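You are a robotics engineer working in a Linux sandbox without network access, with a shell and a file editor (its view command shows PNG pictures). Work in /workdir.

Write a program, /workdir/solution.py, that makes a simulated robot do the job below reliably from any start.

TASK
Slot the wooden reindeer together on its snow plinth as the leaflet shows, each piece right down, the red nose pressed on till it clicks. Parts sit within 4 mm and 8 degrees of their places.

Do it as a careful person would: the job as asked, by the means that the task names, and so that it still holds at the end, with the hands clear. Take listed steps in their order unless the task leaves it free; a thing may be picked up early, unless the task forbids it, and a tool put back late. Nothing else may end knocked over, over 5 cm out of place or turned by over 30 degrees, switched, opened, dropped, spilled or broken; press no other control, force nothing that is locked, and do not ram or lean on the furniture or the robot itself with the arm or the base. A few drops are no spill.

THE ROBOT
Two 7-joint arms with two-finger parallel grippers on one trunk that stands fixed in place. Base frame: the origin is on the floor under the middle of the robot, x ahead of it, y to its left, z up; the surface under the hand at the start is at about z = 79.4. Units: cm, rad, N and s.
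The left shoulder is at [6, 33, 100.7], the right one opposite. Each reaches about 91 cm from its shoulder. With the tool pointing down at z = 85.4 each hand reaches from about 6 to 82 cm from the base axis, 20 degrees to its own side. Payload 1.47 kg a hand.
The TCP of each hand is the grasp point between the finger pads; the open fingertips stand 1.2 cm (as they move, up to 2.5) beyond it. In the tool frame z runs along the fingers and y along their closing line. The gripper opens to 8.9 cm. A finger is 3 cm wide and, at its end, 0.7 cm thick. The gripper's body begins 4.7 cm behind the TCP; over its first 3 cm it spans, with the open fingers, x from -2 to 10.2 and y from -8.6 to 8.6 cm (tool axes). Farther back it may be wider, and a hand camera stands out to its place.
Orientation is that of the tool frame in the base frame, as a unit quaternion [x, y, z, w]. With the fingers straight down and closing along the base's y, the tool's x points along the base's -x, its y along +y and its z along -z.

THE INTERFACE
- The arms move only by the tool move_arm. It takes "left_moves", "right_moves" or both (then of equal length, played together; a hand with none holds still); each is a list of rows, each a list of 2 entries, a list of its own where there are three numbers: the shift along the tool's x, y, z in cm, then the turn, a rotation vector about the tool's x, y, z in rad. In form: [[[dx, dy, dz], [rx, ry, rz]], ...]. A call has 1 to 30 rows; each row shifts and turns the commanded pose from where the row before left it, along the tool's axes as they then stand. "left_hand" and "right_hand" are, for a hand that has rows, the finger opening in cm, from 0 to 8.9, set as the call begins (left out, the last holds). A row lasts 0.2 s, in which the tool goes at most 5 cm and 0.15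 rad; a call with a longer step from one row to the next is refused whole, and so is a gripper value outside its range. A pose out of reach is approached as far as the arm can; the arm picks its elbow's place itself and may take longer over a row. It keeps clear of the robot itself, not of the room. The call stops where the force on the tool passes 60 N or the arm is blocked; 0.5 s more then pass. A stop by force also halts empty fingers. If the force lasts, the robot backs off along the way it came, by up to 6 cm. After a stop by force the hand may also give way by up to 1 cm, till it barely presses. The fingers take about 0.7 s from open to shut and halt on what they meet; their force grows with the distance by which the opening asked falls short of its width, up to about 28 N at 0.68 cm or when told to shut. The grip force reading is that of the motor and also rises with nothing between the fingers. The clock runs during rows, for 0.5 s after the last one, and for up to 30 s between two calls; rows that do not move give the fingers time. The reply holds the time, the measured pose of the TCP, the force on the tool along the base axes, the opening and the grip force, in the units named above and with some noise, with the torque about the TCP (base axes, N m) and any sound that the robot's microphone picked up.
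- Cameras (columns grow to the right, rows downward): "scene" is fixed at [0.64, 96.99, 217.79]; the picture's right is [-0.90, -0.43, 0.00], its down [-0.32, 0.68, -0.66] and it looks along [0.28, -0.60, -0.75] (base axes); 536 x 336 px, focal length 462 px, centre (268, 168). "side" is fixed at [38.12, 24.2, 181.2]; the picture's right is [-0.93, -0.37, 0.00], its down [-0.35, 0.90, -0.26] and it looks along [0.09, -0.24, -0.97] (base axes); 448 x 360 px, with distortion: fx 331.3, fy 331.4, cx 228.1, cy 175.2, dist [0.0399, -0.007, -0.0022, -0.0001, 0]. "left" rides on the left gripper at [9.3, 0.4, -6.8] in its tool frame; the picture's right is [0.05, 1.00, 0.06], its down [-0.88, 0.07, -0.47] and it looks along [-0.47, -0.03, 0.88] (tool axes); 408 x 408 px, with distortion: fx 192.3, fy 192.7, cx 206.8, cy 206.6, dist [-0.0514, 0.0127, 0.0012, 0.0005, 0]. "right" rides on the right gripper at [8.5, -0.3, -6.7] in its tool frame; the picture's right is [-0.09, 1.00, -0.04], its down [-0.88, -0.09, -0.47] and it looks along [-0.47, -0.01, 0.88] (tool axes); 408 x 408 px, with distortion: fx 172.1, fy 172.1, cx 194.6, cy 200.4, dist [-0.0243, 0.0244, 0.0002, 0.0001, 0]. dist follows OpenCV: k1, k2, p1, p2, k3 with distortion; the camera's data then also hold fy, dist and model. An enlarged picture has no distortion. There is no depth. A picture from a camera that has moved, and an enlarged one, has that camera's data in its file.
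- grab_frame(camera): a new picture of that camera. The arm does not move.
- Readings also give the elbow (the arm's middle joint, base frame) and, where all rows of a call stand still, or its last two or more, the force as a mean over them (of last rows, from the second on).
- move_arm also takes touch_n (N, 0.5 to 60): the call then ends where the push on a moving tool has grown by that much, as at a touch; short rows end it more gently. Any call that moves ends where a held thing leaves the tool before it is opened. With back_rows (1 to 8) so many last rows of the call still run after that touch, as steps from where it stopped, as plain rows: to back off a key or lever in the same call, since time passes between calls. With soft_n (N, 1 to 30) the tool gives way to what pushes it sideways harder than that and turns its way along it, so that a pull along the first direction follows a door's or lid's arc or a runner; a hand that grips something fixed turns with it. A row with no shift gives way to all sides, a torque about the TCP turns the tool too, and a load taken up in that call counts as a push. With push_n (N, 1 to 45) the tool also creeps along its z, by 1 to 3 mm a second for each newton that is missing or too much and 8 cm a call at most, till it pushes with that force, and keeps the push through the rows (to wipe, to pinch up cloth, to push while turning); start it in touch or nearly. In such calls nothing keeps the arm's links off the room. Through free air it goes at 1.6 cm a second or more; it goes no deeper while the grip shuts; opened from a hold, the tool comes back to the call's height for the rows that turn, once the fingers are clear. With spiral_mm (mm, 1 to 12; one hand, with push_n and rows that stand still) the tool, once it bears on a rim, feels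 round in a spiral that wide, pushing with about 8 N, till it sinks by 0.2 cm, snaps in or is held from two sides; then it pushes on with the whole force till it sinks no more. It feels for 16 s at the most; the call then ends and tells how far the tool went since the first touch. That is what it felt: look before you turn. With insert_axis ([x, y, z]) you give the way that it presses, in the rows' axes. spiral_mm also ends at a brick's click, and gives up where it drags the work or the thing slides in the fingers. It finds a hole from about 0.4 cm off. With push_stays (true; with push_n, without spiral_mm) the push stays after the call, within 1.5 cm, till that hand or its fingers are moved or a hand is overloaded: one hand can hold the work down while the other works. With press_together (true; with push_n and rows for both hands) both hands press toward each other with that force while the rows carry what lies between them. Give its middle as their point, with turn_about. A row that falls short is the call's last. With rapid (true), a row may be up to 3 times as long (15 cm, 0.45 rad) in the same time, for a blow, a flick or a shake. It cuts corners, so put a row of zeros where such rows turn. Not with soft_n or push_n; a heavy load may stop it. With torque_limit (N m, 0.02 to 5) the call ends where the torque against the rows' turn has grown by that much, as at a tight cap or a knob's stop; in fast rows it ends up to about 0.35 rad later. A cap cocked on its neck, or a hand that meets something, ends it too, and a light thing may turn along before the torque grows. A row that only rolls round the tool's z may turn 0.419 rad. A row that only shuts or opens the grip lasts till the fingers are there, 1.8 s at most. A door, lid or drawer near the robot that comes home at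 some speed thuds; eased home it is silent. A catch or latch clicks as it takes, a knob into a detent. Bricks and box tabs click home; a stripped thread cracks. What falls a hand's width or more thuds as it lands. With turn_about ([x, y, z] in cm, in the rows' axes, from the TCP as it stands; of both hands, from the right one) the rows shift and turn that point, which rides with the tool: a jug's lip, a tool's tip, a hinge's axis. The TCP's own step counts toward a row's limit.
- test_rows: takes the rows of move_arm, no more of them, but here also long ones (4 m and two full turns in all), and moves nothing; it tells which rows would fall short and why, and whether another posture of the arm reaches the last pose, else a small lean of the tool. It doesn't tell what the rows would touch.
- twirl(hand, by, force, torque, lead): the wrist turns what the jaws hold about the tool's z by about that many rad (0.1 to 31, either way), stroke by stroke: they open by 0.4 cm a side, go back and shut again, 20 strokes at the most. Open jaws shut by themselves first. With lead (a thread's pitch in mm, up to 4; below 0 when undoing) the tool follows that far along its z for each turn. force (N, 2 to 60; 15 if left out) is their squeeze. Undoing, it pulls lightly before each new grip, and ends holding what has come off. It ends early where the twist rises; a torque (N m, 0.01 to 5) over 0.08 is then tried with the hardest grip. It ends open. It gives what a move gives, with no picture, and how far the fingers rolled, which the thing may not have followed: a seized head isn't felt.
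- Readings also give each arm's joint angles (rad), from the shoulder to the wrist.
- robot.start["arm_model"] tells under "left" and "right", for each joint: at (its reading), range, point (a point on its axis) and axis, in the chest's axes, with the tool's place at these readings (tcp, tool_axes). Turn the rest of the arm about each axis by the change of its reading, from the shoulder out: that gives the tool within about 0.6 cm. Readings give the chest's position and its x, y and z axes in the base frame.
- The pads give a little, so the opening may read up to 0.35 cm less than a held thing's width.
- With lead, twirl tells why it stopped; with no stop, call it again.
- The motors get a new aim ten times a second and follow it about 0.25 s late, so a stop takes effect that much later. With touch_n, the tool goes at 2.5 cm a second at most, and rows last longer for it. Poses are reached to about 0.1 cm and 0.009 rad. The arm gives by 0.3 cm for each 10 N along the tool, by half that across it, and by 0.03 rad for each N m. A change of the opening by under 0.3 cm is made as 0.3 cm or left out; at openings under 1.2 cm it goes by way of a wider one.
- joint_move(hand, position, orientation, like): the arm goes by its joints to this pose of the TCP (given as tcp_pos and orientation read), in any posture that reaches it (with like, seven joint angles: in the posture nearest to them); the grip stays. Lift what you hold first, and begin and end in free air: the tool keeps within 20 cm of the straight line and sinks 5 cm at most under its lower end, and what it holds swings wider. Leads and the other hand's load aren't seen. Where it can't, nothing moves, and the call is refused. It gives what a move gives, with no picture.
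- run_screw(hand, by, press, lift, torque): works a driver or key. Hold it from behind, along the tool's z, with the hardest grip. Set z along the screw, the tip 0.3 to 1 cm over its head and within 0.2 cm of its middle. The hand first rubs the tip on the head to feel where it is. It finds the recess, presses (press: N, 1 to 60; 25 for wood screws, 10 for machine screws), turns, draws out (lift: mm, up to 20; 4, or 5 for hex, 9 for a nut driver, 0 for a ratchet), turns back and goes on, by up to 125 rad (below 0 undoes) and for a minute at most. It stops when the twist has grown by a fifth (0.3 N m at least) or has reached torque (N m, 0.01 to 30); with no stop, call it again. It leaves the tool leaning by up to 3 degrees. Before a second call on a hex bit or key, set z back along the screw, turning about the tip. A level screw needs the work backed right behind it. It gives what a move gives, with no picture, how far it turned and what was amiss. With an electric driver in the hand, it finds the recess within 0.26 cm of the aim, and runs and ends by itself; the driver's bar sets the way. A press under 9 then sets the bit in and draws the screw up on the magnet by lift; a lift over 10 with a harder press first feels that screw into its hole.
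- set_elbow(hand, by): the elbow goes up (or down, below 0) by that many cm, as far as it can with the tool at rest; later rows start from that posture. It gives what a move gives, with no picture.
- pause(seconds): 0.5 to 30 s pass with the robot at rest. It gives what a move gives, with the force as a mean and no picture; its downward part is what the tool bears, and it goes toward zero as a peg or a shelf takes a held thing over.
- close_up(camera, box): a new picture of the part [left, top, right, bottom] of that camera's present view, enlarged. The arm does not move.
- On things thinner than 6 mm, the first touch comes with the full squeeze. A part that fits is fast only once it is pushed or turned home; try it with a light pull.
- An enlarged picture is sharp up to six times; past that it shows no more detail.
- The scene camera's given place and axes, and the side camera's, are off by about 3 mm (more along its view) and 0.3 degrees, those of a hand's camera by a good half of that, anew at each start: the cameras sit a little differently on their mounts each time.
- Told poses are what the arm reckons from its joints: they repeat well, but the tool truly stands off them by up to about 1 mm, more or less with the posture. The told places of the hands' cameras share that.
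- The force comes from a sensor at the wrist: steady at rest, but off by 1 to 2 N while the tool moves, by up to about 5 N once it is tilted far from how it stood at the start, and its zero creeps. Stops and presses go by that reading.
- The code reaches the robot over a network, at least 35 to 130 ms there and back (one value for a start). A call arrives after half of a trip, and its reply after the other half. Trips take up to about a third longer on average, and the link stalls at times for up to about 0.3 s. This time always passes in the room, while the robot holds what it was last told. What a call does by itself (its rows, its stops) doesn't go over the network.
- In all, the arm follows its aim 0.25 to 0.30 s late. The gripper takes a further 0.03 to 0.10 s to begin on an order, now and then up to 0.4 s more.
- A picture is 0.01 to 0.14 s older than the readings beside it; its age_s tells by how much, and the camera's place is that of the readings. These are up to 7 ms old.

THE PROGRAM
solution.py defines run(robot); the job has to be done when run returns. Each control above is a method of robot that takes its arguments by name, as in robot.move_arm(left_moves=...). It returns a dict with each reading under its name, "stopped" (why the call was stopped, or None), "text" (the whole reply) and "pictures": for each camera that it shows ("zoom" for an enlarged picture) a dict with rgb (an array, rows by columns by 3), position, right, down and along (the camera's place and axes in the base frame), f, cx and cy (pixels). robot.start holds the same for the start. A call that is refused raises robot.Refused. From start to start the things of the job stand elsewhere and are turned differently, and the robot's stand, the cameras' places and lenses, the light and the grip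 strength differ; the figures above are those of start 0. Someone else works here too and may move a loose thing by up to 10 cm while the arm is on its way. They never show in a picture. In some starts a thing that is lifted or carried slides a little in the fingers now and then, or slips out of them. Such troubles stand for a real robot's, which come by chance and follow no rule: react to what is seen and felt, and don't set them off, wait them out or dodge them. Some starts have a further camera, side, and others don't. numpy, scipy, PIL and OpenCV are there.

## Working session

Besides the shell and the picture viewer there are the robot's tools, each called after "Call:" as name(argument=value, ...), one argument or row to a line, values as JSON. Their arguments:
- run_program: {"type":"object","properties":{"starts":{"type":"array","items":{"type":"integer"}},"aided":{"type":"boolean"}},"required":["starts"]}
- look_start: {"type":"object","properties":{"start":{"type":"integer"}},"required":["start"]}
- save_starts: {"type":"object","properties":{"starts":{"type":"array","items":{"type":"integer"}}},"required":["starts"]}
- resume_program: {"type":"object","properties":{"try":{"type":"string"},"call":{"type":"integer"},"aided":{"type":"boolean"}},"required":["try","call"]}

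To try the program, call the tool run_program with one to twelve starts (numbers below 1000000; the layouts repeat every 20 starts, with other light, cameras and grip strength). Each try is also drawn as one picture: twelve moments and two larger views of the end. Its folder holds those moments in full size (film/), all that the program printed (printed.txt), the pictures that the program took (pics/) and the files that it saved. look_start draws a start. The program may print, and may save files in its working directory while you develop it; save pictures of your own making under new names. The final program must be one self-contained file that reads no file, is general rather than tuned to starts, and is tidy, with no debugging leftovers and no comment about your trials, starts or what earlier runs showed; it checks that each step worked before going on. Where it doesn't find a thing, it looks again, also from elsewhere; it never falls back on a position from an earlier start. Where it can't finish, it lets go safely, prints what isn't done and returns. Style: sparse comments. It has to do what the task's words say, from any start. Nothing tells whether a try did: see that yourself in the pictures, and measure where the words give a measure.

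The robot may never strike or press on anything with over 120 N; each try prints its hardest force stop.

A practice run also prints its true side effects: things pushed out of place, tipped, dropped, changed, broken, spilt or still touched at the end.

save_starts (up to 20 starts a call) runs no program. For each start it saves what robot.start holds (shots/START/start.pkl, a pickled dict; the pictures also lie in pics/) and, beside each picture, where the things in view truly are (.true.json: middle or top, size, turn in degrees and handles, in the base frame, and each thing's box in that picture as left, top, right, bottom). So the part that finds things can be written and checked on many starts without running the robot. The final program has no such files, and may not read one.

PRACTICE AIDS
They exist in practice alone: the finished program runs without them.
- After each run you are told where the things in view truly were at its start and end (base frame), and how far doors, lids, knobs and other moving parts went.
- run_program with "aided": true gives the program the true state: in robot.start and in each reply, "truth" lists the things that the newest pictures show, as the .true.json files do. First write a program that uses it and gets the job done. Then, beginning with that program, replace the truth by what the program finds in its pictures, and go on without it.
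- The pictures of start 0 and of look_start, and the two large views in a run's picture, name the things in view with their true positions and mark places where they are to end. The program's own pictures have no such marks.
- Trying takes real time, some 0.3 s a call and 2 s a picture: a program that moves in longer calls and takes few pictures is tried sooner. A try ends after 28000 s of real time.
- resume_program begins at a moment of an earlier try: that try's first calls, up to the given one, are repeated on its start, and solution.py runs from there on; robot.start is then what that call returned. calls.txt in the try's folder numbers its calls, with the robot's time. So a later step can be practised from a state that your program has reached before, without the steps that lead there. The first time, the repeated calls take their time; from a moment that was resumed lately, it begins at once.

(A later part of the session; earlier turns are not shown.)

```bash
cd /workdir && cat src/m_bench.py src/n_scout.py
```

```text
# ---------------------------------------------------------------- getting about

class Bench:
    """What is known of the workplace, and how the hands get about in it."""

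    def __init__(self, robot):
        NOW['b'] = self  #D
        self.robot = robot
        self.left, self.right = self.arms = Arm(robot, 'left'), Arm(robot, 'right')
        self.left.other, self.right.other = self.right, self.left
        self.stretch = np.ones(2)
        plates = make_plates()
        self.board = Thing('board', plates['board'], self.stretch)
        self.plinth = Thing('plinth', plates['plinth'], self.stretch)
        self.parts = [Thing(kind, plates[kind], self.stretch) for kind in SEARCH_ORDER]
        self.holders, self.last_seen, self.disturbed = [], {}, False
        self.built = {}  # part: its pose on the plinth, in the order of the steps
        self.held = {}  # arm: part and grasp

    @property
    def level(self):
        return self.board.T[2, 3]

    @property
    def carried(self):
        return [part for part, _ in self.held.values()]

    @property
    def loose(self):
        return [part for part in self.parts if part not in [*self.built, *self.carried]]

    def things(self, but=()):
        return [t for t in [self.plinth] + self.holders + self.parts if t.T is not None and t not in but]

    def leaflet(self):
        u, high = (v.ravel() for v in np.meshgrid(np.arange(-38, 39, 1.5), np.arange(0, 30, 1.5)))
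        return self.board.at(np.c_[u, 12.5 + 0.5 * high, high])

    def floor(self, points):
        """The height of the table, the board or the plinth under the points."""
        u, v, _ = (apply(inverse(self.board.T), points) / self.stretch[0]).T
        off_board = (u < BOARD[0]) | (u > BOARD[1]) | (v < BOARD[2]) | (v > BOARD[3])
        u, v, _ = (apply(inverse(self.plinth.T), points) / self.stretch[0] / self.plinth.plate.high).T
        return self.level + self.stretch[1] * (PLINTH_HIGH * (np.hypot(u, v) < 1) - BOARD_THICK * off_board)

    def obstacles(self, but=()):
        """Points on all that a hand could meet. What a part may lie on is given a little low, to be come near."""
        low = np.vstack([self.board.cloud(), self.plinth.cloud()] + [thing.cloud() for thing in self.holders])
        parts = [part.cloud() for part in self.parts if part.T is not None and part not in but]
        peg = self.board.at(PEG + np.array(list(product((-0.25, 0.25), (-0.25, 0.25), (0, -0.5)))))
        return np.vstack([self.leaflet(), low - 0.17 * UP, peg] + parts)

    def above_floor(self, T, opening):
        points = apply(T, hand_points(opening))
        return (points[:, 2] - self.floor(points)).min()

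    def cells(self, points):
        return tuple(np.clip(np.round(apply(inverse(self.board.T), points)[:, :2]).astype(int) + 80, 0, 159).T)

    def skyline(self):
        """Heights to stay above, cm by cm. Loose parts get a wide berth, since someone may move them."""
        total = np.full((160, 160), self.level + 12 * any(part.T is None for part in self.parts), np.float32)
        for things, berth in (([], 1), (self.things(self.carried), 3), (self.things([*self.carried, *self.built]), 9)):
            points = np.vstack([thing.cloud() for thing in things]) if things else self.leaflet()
            heights = np.zeros_like(total)
            np.maximum.at(heights, self.cells(points), points[:, 2])
            disc = cv2.getStructuringElement(cv2.MORPH_ELLIPSE, (2 * berth + 1,) * 2)
            total = np.maximum(total, cv2.dilate(heights, disc))
        return total

    def cruise(self, arm, start, goal, skyline):
        """The height of the TCP at which the hand and its load clear everything between two poses."""
        if arm in self.held:
            points = np.vstack([hand_points(arm.width), apply(inverse(arm.T), self.held[arm][0].outline())])
        else:
            points = np.vstack([hand_points(0.0), hand_points(OPEN)])
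        distance, angle = apart(start, goal)
        height = 0.0
        for share in np.linspace(0, 1, 1 + int(np.ceil(distance / 2 + angle / 0.15))):
            T = between(start, goal, share)
            places = apply(T, points)
            height = max(height, (skyline[self.cells(places)] - places[:, 2]).max() + T[2, 3])
        return height + 2.0

    def go(self, arm, *goals, step=4.0, **options):
        """A straight move that keeps track of the load, and is gentler with one."""
        reply = arm.move(*goals, step=min(step, 2.5) if arm in self.held else step, **options)
        self.follow()
        return reply

    def follow(self):
        for arm, (part, grasp) in list(self.held.items()):
            part.T = arm.T @ inverse(grasp.hand)
            if 0.3 < arm.width < grasp.width - 0.6:
                arm.grip(0.0)
            if arm.width <= 0.3:
                del self.held[arm]
                raise self.lost(part, 'slipped out of the fingers')

    def lose(self, part):
        if part.T is not None:
            self.last_seen[part.kind], part.T, self.disturbed = part.middle, None, True

    def lost(self, part, why):
        note('LOST', part.kind, why, apply(inverse(self.board.T), part.middle))  #D
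        self.lose(part)
        return Lost('the %s %s' % (part.kind, why))

    def gap(self, arm, q, others):
        """The least distance between this arm and the other one in any of its given postures."""
        a, radii = arm.chain.spheres(q)
        return min((np.linalg.norm(a[:, None] - b, axis=2) - radii[:, None] - radii).min()
                   for b, _ in map(arm.other.chain.spheres, others))

    def effort(self, arm, T, lift, cant=CANT):
        """How awkward a pose and the lift from it are; infinite where the forearm would not keep off things."""
        q, cost = arm.chain.posture(arm.chain.eased(T, cant))
        if q is None:
            return np.inf
        middles = arm.chain.spheres(q)[0][:8]
        if middles[:, 2].min() < self.level + 9 or cdist(middles, self.obstacles(self.carried)[::5]).min() < 7.5:
            return np.inf
        return (cost + arm.chain.posture(arm.chain.eased(shifted(T, UP * lift), cant))[1]) / 2

    def park(self, arm):
        facing = pointing(-UP, heading(np.pi + 0.7 * arm.out))
        return self.travel(arm, pose([36, 36 * arm.out, self.level + 27], facing))

    def drawn_in(self, arm, T):
        """T, or the nearest pose that is in reach."""
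        inward = unit((arm.chain.shoulder - T[:3, 3]) * [1, 1, 0])
        poses = [arm.chain.eased(shifted(T, inward * back), 0.25, 68.5) for back in range(0, 20, 3)]
        return next((T for T in poses if arm.chain.posture(T)[0] is not None), T)

    def glide(self, arm, goal, **options):
        goals = [arm.halfway(arm.T, goal), goal]
        if arm.reaches(*goals):
            self.go(arm, *goals, **options)
        return apart(arm.T, goal)[0] < 1 and apart(arm.T, goal)[1] < 0.1

    def swing(self, arm, goal, height, **options):
        """Crosses by the joints, with room to sag on the way."""
        first, last = (self.drawn_in(arm, raised(T, height + 5)) for T in (arm.T, goal))
        if apart(arm.T, first)[0] > 0.3:
            self.go(arm, first)
        there = arm.jump(last)
        self.follow()
        return there and self.glide(arm, goal, **options)

    def make_way(self, arm):
        """Sends the other hand aside, unless it is at work."""
        if not arm.other.busy:
            was_busy, arm.busy = arm.busy, True
            self.park(arm.other)
            arm.busy = was_busy

    def travel(self, arm, goal, opening=None, rest=0):
        """Up, across and down to goal. Tells whether the hand got there."""
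        skyline, middle = self.skyline(), arm.halfway(arm.T, goal)
        height = max(self.cruise(arm, arm.T, middle, skyline), self.cruise(arm, middle, goal, skyline))
        start, end = (self.drawn_in(arm, raised(T, height)) if T[2, 3] < height else T for T in (arm.T, goal))
        q, final = (arm.chain.posture(T)[0] for T in (end, goal))
        if q is None or final is None:
            note('travel: no posture', arm.side, goal[:3, 3], goal[:3, 2], height)  #D
            return False
        gaps = [self.gap(arm, p, [arm.other.q]) for p in [arm.q, *arm.chain.postures(start, end, 4), final]]
        if min(gaps) < min(1.0, gaps[0] - 1):
            note('crowded', arm.side)  #D
            self.make_way(arm)
        arm.watching = False
        if apart(start, arm.T)[0] > 0.3:
            self.go(arm, self.over(arm, arm.T, height), start)
        options = dict(opening=opening, rest=rest if end is goal else 0)
        straight = arm in self.held or np.abs(q - arm.q).max() < 2.2
        if not (straight and self.glide(arm, end, **options) or self.swing(arm, end, height, **options)):
            self.make_way(arm)
            if not (self.glide(arm, end, **options) or self.swing(arm, end, height + 5, **options)):
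                note('travel failed', arm.side, arm.q, q)  #D
                return False
        for _ in range(2):
            # near full stretch the elbow has to be just right
            if final[3] < 1.1 and np.abs(q - arm.q).max() > 0.25:
                note('elbow', arm.side, arm.q, q)  #D
                arm.jump(end)
                self.follow()
            if apart(arm.T, goal)[0] > 0.3 and self.go(arm, self.over(arm, goal, height), goal, step=3.0, rest=rest)['stopped']:
                break
            distance, angle = apart(arm.T, goal)
            if distance > 0.4: note('travel short', arm.side, distance, angle, arm.q, final)  #D
            if distance < 0.8 and angle < 0.15:
                return True
        return False

    @staticmethod
    def over(arm, T, height):
        """The pose through which a hand leaves or comes to T on its way at this height."""
        rise = np.clip(height - T[2, 3], 0, 7)
        return arm.chain.eased(shifted(T, UP * rise), 0.017 * rise, 69.5)

    def reach(self, arm, goal, opening=None):
        if not self.travel(arm, goal, opening, rest=2):
            raise Trouble('the %s hand did not get to where it was needed' % arm.side)

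    def vantage(self, arm, points, eye, skyline, others=()):
        """A tool pose that has the camera at eye and the points in view, or None."""
        sight, best = unit(points.mean(0) - eye), (np.inf, None)
        limit = 0.94 * min(arm.lens['rgb'].shape[:2]) / 2 / arm.lens['f']
        for turn in (0.0, 0.5, -0.4, 1.0, -0.8, 1.5):
            upright = pointing(-UP, heading(np.pi + arm.out * turn))
            axis = upright @ unit([-0.35, 0, 1])
            swing = unit(np.cross(axis, sight)) * np.arccos(np.clip(axis @ sight, -1, 1))
            for share in (0.0, 0.35, 0.7, 1.0):
                R = rot(swing * share) @ upright
                T = pose(eye - R @ arm.mount[:3, 3], R)
                seen = apply(inverse(T @ arm.mount), points)
                lost = (np.abs(seen[:, :2]).max(1) > limit * seen[:, 2]) | hand_hides(T, OPEN, eye, points)
                cost = 6 * lost.mean() + 0.15 * abs(turn) + 0.1 * share
                if lost.mean() > 0.25 or cost + 0.1 > best[0] or T[2, 3] < self.cruise(arm, T, T, skyline):
                    continue
                q, effort = arm.chain.posture(T)
                if cost + effort < best[0] and (not others or self.gap(arm, q, others) > 3):
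                    best = (cost + effort, T)
        return best[1]

    def view_from(self, arm, points, eyes, others=()):
        """Brings the camera to the first of the eyes that it can take."""
        skyline = self.skyline()
        for eye in eyes:
            T = self.vantage(arm, points, eye, skyline, others)
            if T is not None and self.travel(arm, T, OPEN, rest=2):
                note('view', arm.side, [e is eye for e in eyes].index(True), apply(inverse(self.board.T), eye), T[:3, 2], arm.q)  #D
                return True
        note('NO VIEW', arm.side)  #D
        return False

    def look_from(self, arm, points, eye):
        """A picture from a place in the board's axes, or from as near to it as is comfortable."""
        eye, easy = self.board.at(eye), arm.chain.shoulder * [0, 0.6, 0] + [34, 0, self.level + 36]
        self.view_from(arm, points, [eye + share * (easy - eye) for share in (0.0, 0.2, 0.45, 0.7, 1.0)])
        return arm.look(points, 0.8)

    def watch(self, arm, points, others=(), sides=(0.8, 1.0, 0.6, 0.35)):
        """Sets this hand's camera low and aslant to the reindeer, to see the points."""
        ways = [far * np.array([-arm.out * np.sin(side) * np.cos(high), -np.cos(side) * np.cos(high), np.sin(high)])
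                for high in (0.35, 0.5, 0.65, 0.8) for side in sides for far in (27, 32)]
        eyes = [points.mean(0) + self.board.T[:3, :3] @ way for way in ways]
        arm.watching = self.view_from(arm, points, eyes, others)


# ---------------------------------------------------------------- finding everything

class Scout(Bench):
    def find_plinth(self):
        found = [oval for data in self.robot.start['pictures'].values() for oval in ovals(Picture(data))]
        high = max(arm.T[2, 3] for arm in self.arms)
        for x, y in ((38, 22), (46, 16), (32, 16), (52, 30)):
            for arm in sorted(self.arms, key=lambda a: a.out * a.T[1, 3]):
                arm.jump(pose([x, arm.out * y, high], pointing(-UP, heading(np.pi))))
            if match_ovals(found) is None:
                for camera in self.robot.start['pictures']:
                    found += ovals(Picture(self.robot.grab_frame(camera=camera)['pictures'][camera]))
            if match_ovals(found) is not None:
                self.plinth.T, self.stretch[:] = match_ovals(found)
                self.board.T = self.plinth.T
                return
        raise Trouble('the plinth was not found')

    def photograph(self, arm, zone):
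        """Three pictures of a zone of the board."""
        grid = np.meshgrid(np.linspace(*zone[:2], 4), np.linspace(*zone[2:], 3), [0, 8])
        points = self.board.at(np.stack(grid, -1).reshape(-1, 3))
        u, v = np.clip(np.mean(zone[:2]), -26, 26), np.clip(np.mean(zone[2:]), -14, 4)
        return [self.look_from(arm, points, [u + arm.out * aside, v - back, high])
                for aside, back, high in ((0, 3, 38), (12, 19, 32), (-12, 19, 32))]

    def survey(self):
        """Finds the plinth and the parts, the kit's stretch, and how the hand cameras truly sit."""
        self.find_plinth()
        rim, close, wide = self.plinth.outline(), [], []
        for arm, zone in zip(self.arms, ZONES):
            close.append(self.look_from(arm, rim, [-2 * arm.out, -9, 26]))
            R = pointing(-UP, self.board.T[:3, 0] * arm.out)
            if self.travel(arm, pose(self.board.at([-3 * arm.out, -2, 27]) - R @ arm.mount[:3, 3], R), rest=2):
                close.append(arm.look(rim, 0.8))
            close.append(self.look_from(arm, rim, [-24 * arm.out, -19, 22]))
            wide.append(self.photograph(arm, zone))

        plinth, level = self.plinth, [1, 1, 1, 0, 0, 0.05]
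        plinth.T, self.stretch[:] = match_ovals([oval for p in close for oval in ovals(p)]) or (plinth.T, self.stretch)
        fit(close, [plinth], [plinth], [pose_knob([plinth], level), stretch_knob(self.stretch, [0.05, 0.03])],
            (0.8, 0.5, 0.3))
        cameras = [mount_knob(arm) for arm in self.arms] + [place_knob(picture) for picture in close]
        traces = fit(close, [plinth], [plinth], [pose_knob([plinth], level), stretch_knob(self.stretch, [0.05, 0.03])]
                     + cameras)
        if agreement(traces) < 0.6:
            raise Trouble('the plinth was not recognised')
        self.board.T = plinth.T
        self.holders = [Thing('holder', holder(length), self.stretch, pose(self.board.at([u, v, 0]), plinth.T[:3, :3]))
                        for u, v, length in HOLDERS]
        for pictures, zone in zip(wide, ZONES):
            self.identify(pictures, zone, fallen=False)
        found = [part for part in self.parts if part.T is not None and part.kind != 'nose']
        for part in found:
            self.settle(part)
        knobs = [pose_knob([part], [0.3, 0.3, 0.01, 0.01, 0.003, 0.05]) for part in found]
        knobs += [pose_knob([plinth], [0.1, 0.1, 0, 0, 0, 0.01])]
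        knobs += [place_knob(picture) for picture in sum(wide, [])] + [stretch_knob(self.stretch, [0.01, 0.04])]
        traces = fit(close + sum(wide, []), found + [plinth], self.things(), knobs + cameras)
        note('survey', shot('survey', close + sum(wide, []), self.things()), self.stretch * 100, [(p.kind, round(float(agreement(traces, p)), 2)) for p in found], [a.correction[:3, 3] for a in self.arms])  #D

    def guesses(self, part, evidence, zone, fallen):
        """Batches of poses to try, the likeliest kind of pose first, each with how far off they may be."""
        if part.kind == 'nose':
            places = red_balls(evidence, self.things([part]), NOSE_RADIUS * self.stretch[0])
            mouths = [place - UP * NOSE_FLAT * self.stretch[1] for place in places if place[2] < self.level + 4]
            yield [pose(mouth, self.board.T[:3, :3]) for mouth in mouths], [0.5, 0.5, 0.5, 0, 0, 0]
            return
        # the second scan also counts the pixels of the holders, behind which a small part can all but vanish
        scan, rescan = (Scan(part, evidence, self.things(but), self.board, np.add(zone, [-6, 6, -6, 6]))
                        for but in ([part], [part] + self.holders))
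        upright, anyhow = [0.5, 0.5, 0.1, 0.03, 0.01, 0.1], [0.7, 0.7, 0.7, 0.2, 0.2, 0.2]
        yield [thing.T for thing, (u, v, _) in zip(self.holders, HOLDERS)
               if zone[0] < u < zone[1] and zone[2] < v < zone[3] and part.kind != 'body'], upright
        for poses in (scan.standing, rescan.standing):
            yield [T for score, T in poses() if score > 0.3], upright
        for poses in (scan.lying, rescan.lying, scan.leaning) if fallen else ():
            yield [T for score, T in poses() if score > 0.2], anyhow

    def merit(self, part, traces):
        """How well the pictures bear out a pose. Edges seen end-on, or those of another part, prove nothing."""
        shown = sorted(agreement([trace]) for trace in traces)
        if len(shown) < 2 or shown[-2] < 0.5:
            return 0.0
        if part.kind != 'nose':
            faces = [t for t in traces if abs(unit(t.picture.T[:3, 3] - part.middle) @ part.T[:3, 1]) > 0.2]
            others = [p for p in self.things([part, self.plinth, *self.holders]) if p.kind != 'nose']
            if all(agreement([t]) < 0.6 for t in faces) or any(part.overlap(other) > 0.25 for other in others):
                return 0.0
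        return agreement(traces, least=len(part.plate.points))

    def locate(self, part, evidence, zone, fallen):
        best, pictures = (0.7, None), [e.picture for e in evidence]
        for poses, spread in self.guesses(part, evidence, zone, fallen):
            for part.T in poses:
                traces = fit(pictures, [part], self.things(), [pose_knob([part], spread, pose(part.middle))],
                             (spread[0], 0.45, 0.3, 0.15, 0.08))
                best = max(best, (self.merit(part, traces), part.T), key=lambda v: v[0])
                if best[0] > 0.88:
                    break
            if best[0] > 0.78:
                break
        part.T = best[1]
        if part.T is not None: note('found' if not fallen else 'FOUND', part.kind, best[0], apply(inverse(self.board.T), part.middle), 'y', self.board.T[:3, :3].T @ part.T[:3, 1], 'z', self.board.T[:3, :3].T @ part.T[:3, 2], off(part))  #D
        return part.T is not None

    def identify(self, pictures, zone, fallen):
        """Looks in the pictures for each part whose place is not known."""
        evidence, absent = [Evidence(picture, self.board) for picture in pictures], set()
        for part in self.parts:
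            if part.T is None and part.kind not in absent and not self.locate(part, evidence, zone, fallen):
                absent.add(part.kind)

    def nearer(self, point):
        return self.left if point[1] > 0 else self.right

    def search(self, kind):
        """Looks for a loose part of this kind, first where it was last seen, then all over the board."""
        zones = [MIDDLE_ZONE, *ZONES]
        if kind in self.last_seen:
            u, v = apply(inverse(self.board.T), self.last_seen[kind])[:2] / self.stretch[0]
            zones = [(u - 12, u + 12, v - 12, min(v + 12, 14))] + sorted(zones, key=lambda z: abs(z[0] + z[1] - 2 * u))
        missing = [part for part in self.parts if part.kind == kind and part.T is None]
        for zone in zones + OUTER_ZONES:
            pictures = self.photograph(self.nearer(self.board.at([np.mean(zone[:2]), np.mean(zone[2:]), 0])), zone)
            for part in self.loose:
                if part.T is not None and not self.confirm(part, pictures):
                    self.lose(part)
            self.identify(pictures, zone, fallen=True)
            note('search', kind, np.array(zone), shot('search', pictures, self.loose))  #D
            self.disturbed = False
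            if all(part.T is not None for part in missing):
                return
        if all(part.T is None for part in self.loose if part.kind == kind):
            raise Trouble('the %s was not found' % kind)

    def refind_plinth(self, pictures):
        """Looks for the plinth, with all that stands on it, round where it was."""
        whole, before = [self.plinth, *self.built], self.plinth.T
        u, v = apply(inverse(self.board.T), before[:3, 3])[:2] / self.stretch[0]
        scan = Scan(self.plinth, [Evidence(picture, self.board) for picture in pictures], self.things(whole),
                    self.board, (u - 13, u + 13, v - 13, v + 13))
        best = (0.6, before)
        for T in [before] + [T for _, T in scan.standing()]:
            self.set_plinth(T if T[:3, 0] @ before[:3, 0] > 0 else T @ pose(R=rot(UP * np.pi)))
            merit = agreement(fit(pictures, [self.plinth], self.things(), [pose_knob(whole, [1, 1, 0, 0, 0, 0.1])],
                                  (1.0, 0.6, 0.3, 0.15)))
            best = max(best, (merit, self.plinth.T), key=lambda v: v[0])
        self.set_plinth(best[1])
        note('refind', best[0], six(before, best[1]), shot('refind', pictures, [self.plinth]))  #D

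    def set_plinth(self, T):
        self.plinth.T = T
        for part, place in self.built.items():
            part.T = T @ place

    def settle(self, part):
        """Takes a part that is nearly upright or flat on the ground to be just so."""
        middle, points = part.middle, part.outline()
        if np.ptp(self.floor(points)) > 0 and part.kind != 'nose':
            return
        for axis in (part.T[:3, 2], part.T[:3, 1], -part.T[:3, 1]):
            if axis[2] > np.cos(0.05):
                part.T = pose(middle, rot(np.cross(axis, UP))) @ pose(-middle) @ part.T
        low = part.outline()[:, 2].min() - self.floor(middle)
        if abs(low) < 0.3:
            part.T = shifted(part.T, -low * UP)

    def confirm(self, part, pictures):
        """Refines a loose part's pose. False where the pictures show that it is no longer there."""
        before, frame = part.T, pose(part.middle)
        spread = [0.2, 0.2, 0.08] + ([0, 0, 0] if part.kind == 'nose' else [0.01, 0.01, 0.03])
        traces = fit(pictures, [part], self.things(), [pose_knob([part], spread, frame)])
        note('confirm', part.kind, shot('confirm', pictures, [part]), agreement(traces), [t.count for t in traces], six(before, part.T))  #D
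        if agreement(traces) > 0.5:
            return True
        part.T = before
        return sum(trace.count for trace in traces) < 20
```

```bash
cd /workdir && cat src/o_hand.py
```

```text
# ---------------------------------------------------------------- choosing grasps

# goal: which way round the part is to sit, or None where it is only taken up.
Plan = namedtuple('Plan', 'arm grasp goal')


def cheapest(candidates):
    """Yields (cost, item) in rising order. Each item gives its cost term by term, so poor ones take little time."""
    heap = [(0.0, i, item, terms) for i, (item, terms) in enumerate(candidates)]
    while heap:
        cost, i, item, terms = heapq.heappop(heap)
        term = next(terms, None)
        if term is None:
            yield cost, item
        elif term < np.inf:
            heapq.heappush(heap, (cost + term, i, item, terms))


def first(ranked):
    return next((item for _, item in ranked), None)


class Planner:
    """Rates the grasps of one part by room and reach, where it is and where it is to go."""

    def __init__(self, bench, part, seats):
        self.bench, self.part, self.seats = bench, part, seats
        self.others, self.own, self.known = bench.obstacles([part]), part.cloud(), {}
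        self.grasps = grasps_of(part)

    def once(self, key, function, *arguments):
            self.known[key] = function(*arguments)

    def effort(self, arm, T, lift, grain):
        key = (arm, grain, *np.round(T[:3, 3] / grain), *np.round(T[:3, :3].ravel() * 12 / grain))
        return self.once(key, self.bench.effort, arm, T, lift)

    def pick_cost(self, T, grasp):
        if self.bench.above_floor(T, grasp.width) < -0.05 or hand_clearance(T, grasp.wide, self.own) < 0.12:
            return np.inf
        free = room(T, grasp.wide, way_in(T), self.others)
        return 1.5 * max(0, 0.6 - free) if free > 0.15 else np.inf

    def put_cost(self, T, grasp):
        free = min(room(T, grasp.loose, way, self.others) for way in (UP, -T[:3, 2]))
        return 1.5 * max(0, 0.45 - free) if free > 0.12 and self.bench.above_floor(T, grasp.width) > 0.1 else np.inf

    def terms(self, arm, grasp, goal, picks):
        yield grasp.cost
        stations = []
        if picks:
            T = self.part.T @ grasp.hand
            stations.append((T, 2.5, self.pick_cost))
            yield 0.03 * max(0, 10 - arm.out * T[1, 3])
        if goal is not None:
            T = self.seats(grasp)[goal] @ grasp.hand
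            stations.append((T, 8.0, self.put_cost))
            yield 0.5 * (1 + T[2, 2]) + 0.15 * apart(stations[0][0], T)[1] if T[2, 2] < 0.1 else np.inf
        rough = sum(self.effort(arm, T, lift, 4.0) for T, lift, _ in stations)
        yield rough
        for T, _, cost in stations:
            yield self.once(T.tobytes(), cost, T, grasp)
        yield sum(self.effort(arm, T, lift, 0.01) for T, lift, _ in stations) - rough

    def plans(self, grasps, arms, picks=True, puts=True):
        goals = range(1 + (self.part.kind != 'body')) if puts else [None]
        return cheapest((Plan(*choice), self.terms(*choice, picks)) for choice in product(arms, grasps, goals))

    def direct(self):
        return first(self.plans([grasp for grasp in self.grasps if grasp.by != 'edges'], self.bench.arms))

    def meeting(self, giver, taker):
        """A pose of the part in which both hands hold it with ease, leaning toward each other."""
        bench, skyline = self.bench, self.once('skyline', self.bench.skyline)
        a, b = giver.grasp.hand, taker.grasp.hand
        wedge = pose((a[:3, 3] + b[:3, 3]) / 2, pointing(a[:3, 2] + b[:3, 2], a[:3, 2]))
        turns = sorted(product((0.0, 0.3, -0.3), (-0.3, 0.1, -0.7), (0.0, 0.5, -0.5)), key=np.linalg.norm)
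        for turn in turns[:14]:
            R = rot(turn) @ pointing(-UP, heading(-giver.arm.out * np.pi / 2))
            T = pose(bench.board.at(CLEARING), R) @ inverse(wedge)
            hands = [(giver.arm, T @ a), (taker.arm, T @ b)]
            cloud = apply(T @ inverse(self.part.T), self.own)
            lift = max((skyline[bench.cells(cloud)] + 2 - cloud[:, 2]).max(),
                       *(bench.cruise(arm, H, H, skyline) - H[2, 3] for arm, H in hands))
            hands.append((taker.arm, T @ b @ pose(-UP * STAND_OFF)))
            if all(bench.effort(arm, shifted(H, UP * lift), 3.0) < 0.7 for arm, H in hands):
                return shifted(T, UP * lift)
        return None

    def passing(self):
        """Plans for a hand that takes the part up and for the one that takes it over, and where the two meet."""
        best, tried = (np.inf, None), 0
        if not self.grasps:
            return None
        pads = np.array([apply(g.hand, [(x, y * g.loose, fingertip(g.width)) for x in (-PAD, 0, PAD)
                                        for y in (-0.5, 0.5)]) for g in self.grasps])
        aheads = np.array([g.hand[:3, 2] for g in self.grasps])
        for cost, taker in self.plans(face_grasps(self.part), self.bench.arms, picks=False):
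            if cost + self.grasps[0].cost > best[0] - 0.6 or tried > 40:
                break
            T = taker.grasp.hand
            x, _, z = np.moveaxis(apply(inverse(T), pads), 2, 0)
            clear = ((np.abs(x) > PAD + 0.4) | (z > 2.9)).all(1) & (np.abs(aheads @ T[:3, 2] + 0.3) < 0.6)
            givers = self.plans(compress(self.grasps, clear), [taker.arm.other], puts=False)
            for more, giver in islice(givers, 30):
                if cost + more > best[0] - 0.1:
                    break
                points = apply(giver.grasp.hand, hand_points(giver.grasp.loose, 5))
                if room(T, TAKE_OVER, -T[:3, 2], points) > 0.3:
                    meeting, tried = self.meeting(giver, taker), tried + 1
                    if meeting is not None:
                        best = (cost + more, (giver, taker, meeting))
                    break
        note('passing', best[0], tried)  #D
        return best[1]


# ---------------------------------------------------------------- handling parts

class Handler(Scout):
    def hold(self, arm, part, grasp):
        self.held[arm] = (part, grasp._replace(hand=inverse(part.T) @ arm.T))

    def close_on(self, arm, grasp, hand, way):
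        """Grips, if the fingers got to where they were sent. On a miss they open and draw back."""
        if (arm.T[:3, 3] - hand[:3, 3]) @ way < 0.35:
            arm.grip(0.0)
        note('grip', arm.width, grasp.width, arm.force, arm.T[:3, 3] - hand[:3, 3])  #D
        if abs(arm.width - grasp.width) < (0.3 if grasp.by == 'faces' else 0.55):
            return True
        arm.grip(grasp.wide)
        arm.move(shifted(arm.T, way * 7), step=1.5)
        return False

    def pick(self, part, plan):
        """Takes the part, if it is still where it was seen."""
        arm, grasp = plan.arm, plan.grasp
        hand = part.T @ grasp.hand
        way = way_in(hand)
        note('pick', part.kind, arm.side, grasp.by, grasp.cost, 'tip', apply(grasp.hand, [0, 0, 2.5]), grasp.hand[:3, 1], grasp.hand[:3, 2], 'z', hand[:3, 2])  #D
        over = np.clip(part.outline()[:, 2].max() - hand_lowest(hand, grasp.wide), 0, 5) + 2.5
        self.reach(arm, arm.chain.eased(shifted(hand, way * over), 0.15), grasp.wide)
        if not self.confirm(part, [arm.look(part.outline(), 1.0)]):
            raise self.lost(part, 'has been moved')
        self.settle(part)
        hand = arm.chain.eased(part.T @ grasp.hand, CANT)
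        if grasp.by == 'edges':
            # feel for what the part lies on; the fingertips reach farther as they close
            sink = (fingertip(grasp.width) - fingertip(grasp.wide)) * -hand[2, 2]
            arm.move(shifted(hand, way * 1.2), step=1.0)
            arm.move(shifted(hand, -way * (sink + 0.45)), step=0.2, touch_n=3)
            arm.move(shifted(arm.T, way * (sink + 0.06)))
        else:
            arm.move(shifted(hand, way * (over - 1.5)), hand, step=0.5, touch_n=4)
        if not self.close_on(arm, grasp, hand, way):
            raise self.lost(part, 'was missed by the fingers')
        if grasp.by != 'edges':
            part.T = arm.T @ inverse(grasp.hand)
        self.hold(arm, part, grasp)
        self.go(arm, shifted(arm.T, UP * 2.5), step=0.7)

    def release(self, arm, back=5.0):
        """Opens a little and draws the fingers back."""
        arm.grip(self.held.pop(arm)[1].loose)
        self.go(arm, shifted(arm.T, -back * arm.T[:3, 2]), step=1.2, rest=2)

    def fit_piece(self, part, pictures, frame, scope, knobs=()):
        """Fits a part, starting afresh within `scope` of its pose while the pictures disagree. True if they agree."""
        before, best = part.T, (0.0, part.T)
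        nudges = np.random.default_rng(0).uniform(-1, 1, (50, 6)) * np.minimum(np.arange(50) / 25, 1)[:, None] * scope
        for nudge in nudges:
            moved = frame @ pose(nudge[:3], rot(nudge[3:]))
            part.T = moved @ inverse(frame) @ before
            traces = fit(pictures, [part], self.things(), [pose_knob([part], np.divide(scope, 4), moved), *knobs],
                         (0.6, 0.4, 0.25, 0.12, 0.07))
            merit = agreement(traces, least=35)
            if merit > best[0] + 0.06:
                best = (merit, part.T)
                info = ([n is nudge or (n == nudge).all() for n in nudges].index(True), [(t.count, round(float(agreement([t])), 2)) for t in traces])  #D
            if merit > 0.8:
                break
        part.T = best[1] if best[0] > 0.55 else before
        note('  piece', part.kind, shot('piece', pictures, [part]), best[0], six(before, part.T), *(info if best[0] else ()), off(part))  #D
        return best[0] > 0.55

    def fit_load(self, arm, pictures, knobs=()):
        """Measures how a part sits in the fingers, in which it may have slid or swung."""
        self.follow()
        part, grasp = self.held[arm]
        scope = {'ball': [1.2, 0.8, 1.2, 0, 0, 0], 'faces': [1.5, 0.24, 1.5, 0, 0.6, 0],
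                 'edges': [1.2, 0.5, 1.2, 0.3, 0.6, 0.3]}[grasp.by]
        seen = self.fit_piece(part, pictures, arm.T @ pose(UP * 1.8), scope, knobs)
        self.hold(arm, part, grasp)
        return seen

    def pass_over(self, part, giver, taker, meeting):
        """One hand takes the part up as it lies, and the other takes it from that hand by its faces."""
        self.pick(part, giver)
        self.reach(giver.arm, meeting @ self.held[giver.arm][1].hand)
        giver.arm.busy = True
        arm, grasp = taker.arm, taker.grasp
        note('take', arm.side, 'tip', apply(grasp.hand, [0, 0, 2.5]), grasp.hand[:3, 2], apply(inverse(self.board.T), part.middle), giver.arm.T[:3, 2])  #D
        ahead = apply(inverse(part.T @ grasp.hand), part.outline())
        over = fingertip(0) + 2.0 - ahead[np.abs(ahead[:, 0]) < 4, 2].min()
        self.reach(arm, part.T @ grasp.hand @ pose(-UP * STAND_OFF), TAKE_OVER)
        for back in (over + 3, over):
            self.go(arm, part.T @ grasp.hand @ pose(-UP * back), step=2.0, rest=2)
            pictures = [hand.look(part.outline(), 1.0) for hand in (arm, giver.arm)]
            if not self.fit_load(giver.arm, pictures, [place_knob(pictures[1], 0.15)]):
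                raise Trouble('the %s was not seen in the fingers' % part.kind)
        hand = part.T @ grasp.hand
        self.go(arm, hand @ pose(-UP * (over - 1)), hand, step=0.5, touch_n=4)
        if not self.close_on(arm, grasp._replace(wide=TAKE_OVER), hand, -hand[:3, 2]):
            raise Trouble('the %s could not be taken over' % part.kind)
        self.held[arm] = (part, grasp)
        giver.arm.busy, arm.busy = False, True
        self.release(giver.arm, 10.0)

    def resting_place(self, arm):
        """A pose of the hand that rests its load on a free spot, as nearly upright (or flat) as the hand allows."""
        part, grasp = self.held[arm]
        up = -grasp.hand[1, :3] * np.sign(grasp.hand[1, 2]) if grasp.by == 'edges' else grasp.hand[2, :3]
        own, others = apply(inverse(arm.T), part.cloud()), self.obstacles([part])
        standing = others[others[:, 2] > self.level + 0.1][::2]

        def terms(T, cost):
            yield cost
            cloud = apply(T, own)
            free = np.ptp(self.floor(cloud)) == 0 and cdist(cloud[::4], standing).min() > 1.5
            yield 0.0 if free and self.above_floor(T, grasp.width) > -0.05 else np.inf
            yield 0.0 if room(T, grasp.loose, UP, standing) > 0.5 else np.inf
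            yield self.effort(arm, T, 4.0)

        candidates, tilt = [], np.arccos(np.clip(-up[2], -1, 1))
        for lean in np.r_[tilt, np.arange(0, tilt, 0.15)]:
            axis = rot(lean * unit(np.cross(-UP, up))) @ -UP
            for yaw, aside in product(np.arange(12) * np.pi / 6, (0, -6, 6, 12)):
                R = rot(UP * yaw) @ pointing(axis, np.cross(axis, [0.1, 1, 0.1])).T
                cloud = own @ R.T
                T = pose(self.board.at(CLEARING + [aside, 0, 0]) - [*cloud[:, :2].mean(0), cloud[:, 2].min()], R)
                candidates.append((T, terms(T, 2 * (tilt - lean) + 0.02 * abs(aside) + 0.1 * apart(arm.T, T)[1])))
        return first(cheapest(candidates))

    def put_down(self, arm):
        part, T = self.held[arm][0], self.resting_place(arm)
        note('put down', part.kind, None if T is None else ((T @ inverse(self.held[arm][1].hand))[:3, 2], T[:3, 2]))  #D
        if T is None or not self.travel(arm, shifted(T, 2 * UP)):
            T = shifted(arm.T, UP * (self.level - part.outline()[:, 2].min()))
        self.go(arm, shifted(T, -UP), step=0.2, touch_n=2.5)
        self.release(arm)
        self.lose(part)

    def inspect_nose(self, nose, place):
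        """Finds the nose near a place. Returns the way that its hole opens, or None where that is out of sight."""
        around = place + 2.5 * spiral(12)
        u, v, high = apply(inverse(self.board.T), place) / self.board.scale
        pictures = [self.look_from(self.nearer(place), around, [u + aside, v - back, high + more])
                    for aside, back, more in ((0, -2, 26), (11, 10, 21), (-11, 10, 21))]
        self.last_seen['nose'] = place
        if not self.locate(nose, [Evidence(picture, self.board) for picture in pictures], None, True):
            raise Lost('the nose is not where it was')
        return spot_hole(nose, pictures)

    def roll(self, nose, hole):
        """Rolls the nose onto its hole under shut fingertips. Returns where to, or None for want of room."""
        radius, others = NOSE_RADIUS * self.stretch.mean(), self.obstacles([nose])
        others = others[others[:, 2] > self.level + 0.1]

        def stroke(way, angle, facing):
            # the hand rocks through what the fingertips are too narrow to roll
            rock = max(0.0, angle - 1.8)
            for share in np.linspace(0, 1, 5):
                R = rot(np.cross(UP, way) * rock * (share - 0.5)) @ pointing(-UP, way)
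                contact = [radius * (angle - rock) * (0.5 - share), 0, fingertip(0) + radius]
                yield pose(nose.middle + way * radius * angle * share - R @ contact, R @ rot(UP * facing))

        def terms(arm, poses, end, cost):
            yield cost + 0.1 * apart(arm.T, poses[0])[1] + 0.3 * (arm is not self.nearer(end))
            track = np.linspace(nose.middle, end, 6)
            level = (self.floor(np.vstack([p + 2.5 * spiral(20) for p in track])) == self.level).all()
            yield 0.0 if level and cdist(track, others).min() > 1.8 else np.inf
            yield 0.0 if min(room(T, 0.0, UP, others) for T in poses) > 0.4 else np.inf
            yield sum(self.effort(arm, T, 4.0, 0.0) for T in poses[::4])

        candidates = []
        for way in (heading(np.arctan2(hole[1], hole[0]) + turn) for turn in np.arange(12) * np.pi / 6):
            angle, miss = np.arctan2(hole @ way, -hole[2]) % (2 * np.pi) - 0.2, abs(hole @ np.cross(UP, way))
            for arm, facing in product(self.arms, (0.0, np.pi)) if miss < 0.15 and angle < 3.1 else ():
                option = (arm, list(stroke(way, angle, facing)), nose.middle + way * radius * angle)
                candidates.append((option, terms(*option, 3 * miss)))
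        arm, poses, end = first(cheapest(candidates)) or (None,) * 3
        note('roll', arm and arm.side, end)  #D
        if arm:
            self.reach(arm, shifted(poses[0], 1.5 * UP), 0.0)
            arm.move(shifted(poses[0], -0.4 * UP), step=0.15, touch_n=2.5)
            sunk = arm.T[:3, 3] - poses[0][:3, 3]
            arm.move(*(shifted(T, sunk) for T in poses), step=0.3, turn=0.05, push_n=5)
            note('rolled', sunk, arm.T[:3, 3] - poses[-1][:3, 3], arm.force, off(nose))  #D
            arm.move(shifted(arm.T, 0.5 * UP), shifted(arm.T, 2 * UP), step=0.3)
        return end

    def stand_nose(self, nose):
        """Gets the nose to stand on its hole. One that has fallen is first rolled about until the hole shows."""
        place = nose.middle
        set_up = 'nose' not in self.last_seen and self.floor(place) == self.level
        for turn in range(8):
            hole = self.inspect_nose(nose, place)
            if hole is None and set_up:
                return
            place = self.roll(nose, 0.8 * heading(1.7 * turn) + 0.6 * UP if hole is None else hole)
            set_up = hole is not None and place is not None
            if place is None:
                self.clear(nose)
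                place = self.last_seen['nose']
        raise Trouble('the nose would not stand on its hole')

    def clear(self, part):
        """Moves a part, as it lies, to a free spot."""
        planner = Planner(self, part, None)
        plan = first(planner.plans(planner.grasps, self.arms, puts=False))
        if plan is None:
            raise Trouble('no grasp was found for the %s' % part.kind)
        self.pick(part, plan)
        self.put_down(plan.arm)
```

```bash
cd /workdir && cat src/p_build.py dev.py
```

```text
# ---------------------------------------------------------------- building

class Builder(Handler):
    def supports(self, step):
        kind = 'legs' if step.kind == 'body' else 'body'
        return [self.plinth] if step.kind == 'legs' else [part for part in self.built if part.kind == kind]

    def seat(self, step):
        """Where a step's part belongs, going by the latest sight of what bears it."""
        supports = self.supports(step)
        if step.kind != 'body':
            return pose(supports[0].at([step.x, 0, step.z]), supports[0].T[:3, :3] @ rot(UP * np.pi / 2))
        front, back = (legs.at([0, 0, step.z + 3]) for legs in supports)
        ahead = unit((front - back) * [1, 1, 0])
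        up = sum(legs.T[:3, 2] for legs in supports)
        up = unit(up - ahead * (up @ ahead))
        return pose((front + back) / 2 - up * 3 * self.stretch[1], pointing(up, ahead))

    def seats(self, step, grasp):
        """The ways round in which a part fits. On the snout the fingers have to close across the body."""
        turn = np.arctan2(-grasp.hand[1, 1], grasp.hand[0, 1]) if step.kind == 'nose' else 0.0
        seat = self.seat(step)
        return [seat @ pose(R=rot(UP * (turn + more))) for more in (0.0, np.pi)[:1 + (step.kind != 'body')]]

    def misfit(self, step, part):
        """How far a part is from its seat: sideways, upward, and the angle."""
        seat = self.seat(step)
        x, y, z = apply(inverse(seat), part.at(UP * step.entry / 2)) - UP * step.entry / 2 * self.stretch[1]
        if step.kind == 'nose':
            return np.hypot(x, y), z, 0.0
        return np.hypot(x, y), z, min(apart(T, part.T)[1] for T in self.seats(step, None))

    def sits(self, step, part):
        aside, up, angle = self.misfit(step, part)
        note('SEATED', step.name, aside, up, np.degrees(angle))  #D
        return aside < 0.3 and up < 0.22 and angle < 0.08

    def joint(self, step):
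        """Points round the place where a step's part meets its support."""
        long = 7.5 if step.kind == 'body' else 3.2
        corners = np.meshgrid([-long, long], [-2, 2], [step.entry - 2, step.entry + 5])
        return apply(self.seat(step), np.stack(corners, -1).reshape(-1, 3))

    def fit_supports(self, step, pictures):
        """Follows the reindeer, which slides easily, and then the pieces that bear this step's part."""
        supports, whole = self.supports(step), [self.plinth, *self.built]
        self.set_plinth(self.plinth.T)
        olds = [s.T for s in supports]  #D
        cameras = [place_knob(pictures[0], 0.05), place_knob(pictures[1], 0.08)]
        fit(pictures, supports, self.things(), [pose_knob(whole, [0.3, 0.3, 0, 0, 0, 0.02])] + cameras,
            (0.6, 0.4, 0.25))
        spread = [0.1, 0.1, 0, 0, 0, 0.01] if step.kind == 'legs' else [0.1, 0.1, 0.08, 0.012, 0.004, 0.006]
        traces = fit(pictures, supports, self.things(), [pose_knob([s], spread) for s in supports] + cameras,
                     (0.25, 0.12, 0.07))
        note('  support', shot('support', pictures, supports), [(t.count, round(float(agreement([t])), 2)) for t in traces], [six(o, s.T) for o, s in zip(olds, supports)], pictures[1].offset)  #D
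        return agreement(traces) > 0.6

    def measure(self, arm, step, part):
        """Fits a part and its support to both hands' pictures. Tells for each whether the pictures agree."""
        pictures = [hand.look(self.joint(step), 1.5) for hand in (arm, arm.other)]
        support = self.fit_supports(step, pictures)
        if arm in self.held:
            return support, self.fit_load(arm, pictures)
        scope = [1.2, 1.2, 1.2, 0, 0, 0] if part.kind == 'nose' else [0.7, 0.7, 2.4, 0.16, 0.2, 0.16]
        return support, self.fit_piece(part, pictures, pose(part.middle, part.T[:3, :3]), scope)

    def observe(self, arm, step, part):
        """Measures, looking again from elsewhere while the pictures leave doubt."""
        for sides in ((0.35, 0.6), (1.2, 1.0), (0.0, 0.8), None):
            support, piece = self.measure(arm, step, part)
            if support and piece:
                return
            if sides:
                self.watch(arm.other, self.joint(step), [arm.q], sides + (0.8, 0.5))
                if not support:
                    self.refind_plinth([hand.look() for hand in self.arms])
        raise Trouble('the %s and its place were not both seen' % step.name)

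    def insert(self, step, part, arm, goal):
        """Carries the part over its seat, lines it up by sight and lowers it by feel."""
        entry = step.entry * self.stretch[1]

        def hand(height, twist=0.0):
            grasp = self.held[arm][1]
            return self.seats(step, grasp)[goal] @ pose(UP * height, rot(UP * twist)) @ grasp.hand

        self.reach(arm, arm.chain.eased(hand(entry + 2.0), 0.06))
        if not arm.other.watching:
            self.watch(arm.other, self.joint(step), [arm.q])
        for twist in (0.0, 0.0, 0.012, -0.012, 0.024, -0.024)[:2 if step.kind == 'nose' else 6]:
            for _ in range(4):
                self.observe(arm, step, part)
                distance, angle = apart(arm.T, hand(entry + 0.7, twist))
                if distance < 0.25 and angle < 0.03:
                    break
                if distance > 4:
                    self.reach(arm, hand(entry + 2.0))
                else:
                    self.go(arm, hand(entry + 0.7, twist), step=1.0, turn=0.06, rest=2)
            # short steps let each reading take out the arm's slack
            for height in (0.4, 0.15):
                self.go(arm, hand(entry + height, twist), step=0.15, touch_n=2.5)
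            if step.kind == 'nose':
                self.go(arm, hand(0.2), step=0.15, touch_n=2.0)
            else:
                for force in (4, 9):
                    self.go(arm, hand(-0.4, twist), step=0.25, touch_n=force)
                    if not 0.2 < self.misfit(step, part)[1] < entry - 0.1:
                        break
            note('down', np.array(self.misfit(step, part)))  #D
            if self.misfit(step, part)[1] < max(0.45, entry - 0.9):
                return
            self.go(arm, shifted(arm.T, UP * 1.5), step=0.6, rest=2)
        raise Trouble('the %s did not go in' % step.name)

    def fingertips_on(self, point, arms, others=()):
        """An arm and a pose that set shut fingertips on a point of the reindeer from above."""
        points = self.obstacles()
        points = points[points[:, 2] > point[2] + 0.3]

        def terms(arm, T, cost):
            yield cost + 0.3 * (arm is not arms[0]) + 0.1 * apart(arm.T, T)[1]
            yield 2 * self.effort(arm, T, 6.0, 0.0) if room(T, 0.0, UP, points) > 0.1 else np.inf
            yield np.inf if others and self.gap(arm, arm.chain.posture(T)[0], others) < 0 else 0.0

        candidates = []
        for arm, turn, tilt in product(arms, np.arange(4) * np.pi / 2, (0.0, 0.1, 0.2, 0.4)):
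            for lean in (0.0, -0.3, 0.3):
                R = self.plinth.T[:3, :3] @ rot([tilt, lean, 0]) @ pointing(-UP, heading(turn))
                T = pose(point - fingertip(0) * R[:, 2], R)
                candidates.append(((arm, T), terms(arm, T, 2 * tilt + 6 * abs(lean) + 0.5 * abs(np.cos(turn)))))
        best = first(cheapest(candidates))
        if best is None:
            raise Trouble('no hand can press there')
        return best

    @property
    def rump(self):
        return self.supports(STEPS[-1])[0].at([-LEG_X, 0, BACK_HIGH])

    def press(self, step, part, arm):
        """Pushes a piece right down with shut fingertips."""
        rim, up = part.plate.points, self.misfit(step, part)[1]
        point = part.at(UP * rim[np.abs(rim[:, 0]) < PAD, 1].max())
        if step.kind == 'legs' and self.supports(STEPS[-1]):
            point = self.rump + UP * up
        arm, T = self.fingertips_on(point, [arm, arm.other])
        self.reach(arm, shifted(T, 2 * UP), 0.0)
        arm.move(shifted(T, -UP * (up + 0.7)), step=0.2, touch_n=18)
        arm.move(shifted(arm.T, 5 * UP), step=1.5)
        part.T = shifted(part.T, -UP * up / 2)
        self.watch(arm.other, self.joint(step), [arm.q])
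        return arm

    def click_nose(self, part, clicks):
        """Presses the nose home while the other hand holds the rump down against the leverage."""
        presser, helper = self.right, self.left
        presser.busy = helper.busy = False
        top = self.fingertips_on(part.middle + UP * NOSE_RADIUS * self.stretch[1], [presser])[1]
        rump = self.fingertips_on(self.rump, [helper], [presser.chain.posture(top)[0]])[1]
        self.reach(presser, shifted(top, 2 * UP), 0.0)
        presser.busy = True
        self.reach(helper, shifted(rump, 2 * UP), 0.0)
        helper.move(shifted(rump, -0.4 * UP), step=0.2, touch_n=2.5)
        rump = helper.T
        helper.push(rump, 12, push_stays=True)
        presser.move(shifted(top, -0.4 * UP), step=0.2, touch_n=3)
        top = presser.T
        for force in (6, 10, 14, 18, 22, 26, 30, 34, 38, 42, 45, 45):
            if self.clicks > clicks:
                break
            helper.push(rump, max(12, force), push_stays=True)
            presser.push(top, force)
            note('nose', force, presser.force, helper.force, presser.T[:3, 3] - top[:3, 3], helper.T[:3, 3] - rump[:3, 3])  #D
        for arm in (presser, helper):
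            arm.move(shifted(arm.T, 5 * UP), step=0.4)
        self.watch(helper, self.joint(STEPS[3]), [presser.q])
        return self.clicks > clicks

    @property
    def clicks(self):
        return self.left.clicks + self.right.clicks

    def take(self, step, part, plan):
        """Sets the other hand to watch the seat, out of the way, and takes the part."""
        arm, grasp = plan.arm, plan.grasp
        pick, put = (T @ grasp.hand for T in (part.T, self.seats(step, grasp)[plan.goal]))
        route = [arm.chain.posture(arm.chain.eased(T, CANT))[0] for T in (pick, put)]
        route += arm.chain.postures(raised(pick, put[2, 3] + 8), shifted(put, 8 * UP), 4)
        self.watch(arm.other, self.joint(step), route)
        self.pick(part, plan)

    def fetch(self, step):
        """Gets a part for this step into a hand, in a grasp that suits its seat."""
        if all(part.T is None for part in self.loose if part.kind == step.kind) or self.disturbed:
            self.search(step.kind)
        parts = [part for part in self.loose if part.kind == step.kind and part.T is not None]
        planners = []
        for part in sorted(parts, key=lambda part: np.linalg.norm(part.middle - self.plinth.middle)):
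            if step.kind == 'nose':
                self.stand_nose(part)
            self.settle(part)
            planners.append(Planner(self, part, lambda grasp: self.seats(step, grasp)))
        for planner in planners:
            plan = planner.direct()
            if plan is not None:
                self.take(step, planner.part, plan)
                return planner.part, plan
        for planner in planners if step.kind != 'nose' else ():
            passing = planner.passing()
            if passing is not None:
                self.pass_over(planner.part, *passing)
                return planner.part, passing[1]
        self.clear(parts[0])
        raise Trouble('no grasp suits the %s' % step.name)

    def attempt(self, step):
        part, plan = self.fetch(step)
        arm, clicks = plan.arm, self.clicks
        arm.busy = True
        try:
            self.insert(step, part, arm, plan.goal)
            self.release(arm)
        except Lost:
            if np.linalg.norm((self.last_seen[step.kind] - self.seat(step)[:3, 3])[:2]) > 4:
                raise
            # it may have fallen into its seat
            part.T = self.seat(step)
            arm.move(shifted(arm.T, 4 * UP), opening=OPEN, rest=2)
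            self.watch(arm.other, self.joint(step), [arm.q])
        try:
            self.observe(arm, step, part)
        except Trouble:
            raise self.lost(part, 'is not in its place') from None
        if step.kind == 'nose':
            if self.misfit(step, part)[0] > 0.35 or not any(self.click_nose(part, clicks) for _ in range(2)):
                raise Trouble('the nose did not click')
            arm = self.right
            self.built[part] = inverse(self.plinth.T) @ self.seat(step)
            self.observe(arm, step, part)
        self.press_home(step, part, arm)

    def press_home(self, step, part, arm):
        """Presses a measured part until it is seen to sit right, and counts it as built."""
        for presses in range(3):
            if self.sits(step, part):
                self.built[part] = inverse(self.plinth.T) @ part.T
                return
            if presses < 2 and step.kind != 'nose' and self.misfit(step, part)[0] < 0.6:
                arm.busy = False
                arm = self.press(step, part, arm)
                self.observe(arm, step, part)
        raise Trouble('the %s does not sit right' % step.name)

    def review(self, count):
        """Looks over the first steps again and presses down what has risen."""
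        points = np.vstack([part.outline() for part in self.built])
        for arm in self.arms:
            self.watch(arm, points)
        for step, part in list(zip(STEPS, self.built))[:count]:
            if all(self.measure(self.right, step, part)) and not self.sits(step, part):
                self.watch(self.left, self.joint(step), [self.right.q], (0.35, 0.6, 0.8))
                self.observe(self.right, step, part)
                self.press_home(step, part, self.right)
                for arm in self.arms:
                    self.watch(arm, points)

    def free_hands(self):
        for arm in self.arms:
            arm.busy = False
        for arm in list(self.held):
            with suppress(Lost):
                self.put_down(arm)

    def build(self, step):
        for tries in range(TRIES):
            try:
                if tries and self.supports(STEPS[-1]):
                    self.review(3)
                if len(self.built) == STEPS.index(step):
                    self.attempt(step)
                return
            except Trouble:
                note('TROUBLE', sys.exc_info()[1])  #D
                if tries == TRIES - 1:
                    raise
            finally:
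                self.free_hands()


def run(robot):
    builder = Builder(robot)
    try:
        builder.survey()
        for step in STEPS:
            builder.build(step)
        builder.review(len(STEPS))
        print('The reindeer is built.')
    except Trouble as trouble:
        undone = [step.name for step in STEPS[len(builder.built):]] or ['the last check']
        print('Not done: %s (%s).' % (', '.join(undone), trouble))
    if builder.board.T is not None:
        builder.free_hands()
        for arm in builder.arms:
            builder.park(arm)




import pickle, time, sys, traceback
np.set_printoptions(precision=2, suppress=True, linewidth=250)
LOG, FITS, NOW = [], [], dict(t=0, truth=None, b=None)
def note(*a):
    a = [round(float(x), 2) if isinstance(x, (float, np.floating)) else x for x in a]
    with open('notes.txt', 'a') as f: print('%6.1f' % NOW['t'], *a, file=f)
def heard(arm, control, arguments, reply):
    NOW['t'] = reply['time']; NOW['truth'] = reply.get('truth')
    extra = [l for l in reply['text'].split('\n') if not l.startswith(('time', 'left_', 'right_', 'chest', 'left joints', 'right joints'))]
    if reply['stopped'] or any(w in reply['text'].lower() for w in ('click', 'thud', 'sound', 'heard')):
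        note('   !', arm.side, control, arm.force, ' | '.join(extra).replace('the force on the tool changed by as much as was asked', 'touch').replace("; the commanded pose now lies on the row's line, as far along as the tool got", '')[:300])
def keep(p):
    p.n = len(LOG); LOG.append(p); p.t = NOW['t']; return p
def shot(tag, pictures, targets):
    b = NOW['b']; things = b.things()
    FITS.append(dict(tag=tag, t=NOW['t'], pics=[(p.n, p.T) for p in pictures], things=[(t.kind, t.T.copy(), t in targets) for t in things], stretch=b.stretch.copy(), truth=NOW['truth']))
    return '#%d' % (len(FITS) - 1)
def dump():
    pickle.dump(dict(fits=FITS, log=[dict(jpg=cv2.imencode('.png', p.rgb)[1], f=p.f, centre=p.centre, told=p.told, side=p.arm.side, hands=p.hands, tag=p.t) for p in LOG]), open('log.pkl', 'wb'))
def six(A, B):
    D = inverse(A) @ B
    return np.r_[D[:3, 3], np.degrees(rotvec(D))]
NAMES={'legs':'pair of legs','rib':'reindeer rib','saddle':'red saddle','tail':'white tail','ears':'pair of ears','antlers':'pair of antlers','body':'reindeer body','nose':'red nose','plinth':'snow plinth'}
def off(part):
    c = [t for t in NOW['truth'] or [] if t['name'] == NAMES[part.kind]]
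    if not c: return ''
    c = min(c, key=lambda t: np.linalg.norm(part.middle - t['centre']))
    return ('true', part.middle - c['centre'], c['tilt'])
def down(yaw, lean=0.0): return pointing(-UP, heading(yaw)) @ rot([0, -lean, 0])
_run = run
def run(robot):
    try: _run(robot)
    except Exception: note(traceback.format_exc()); print(traceback.format_exc().strip().split('\n')[-1][:100])
    finally: dump()
```

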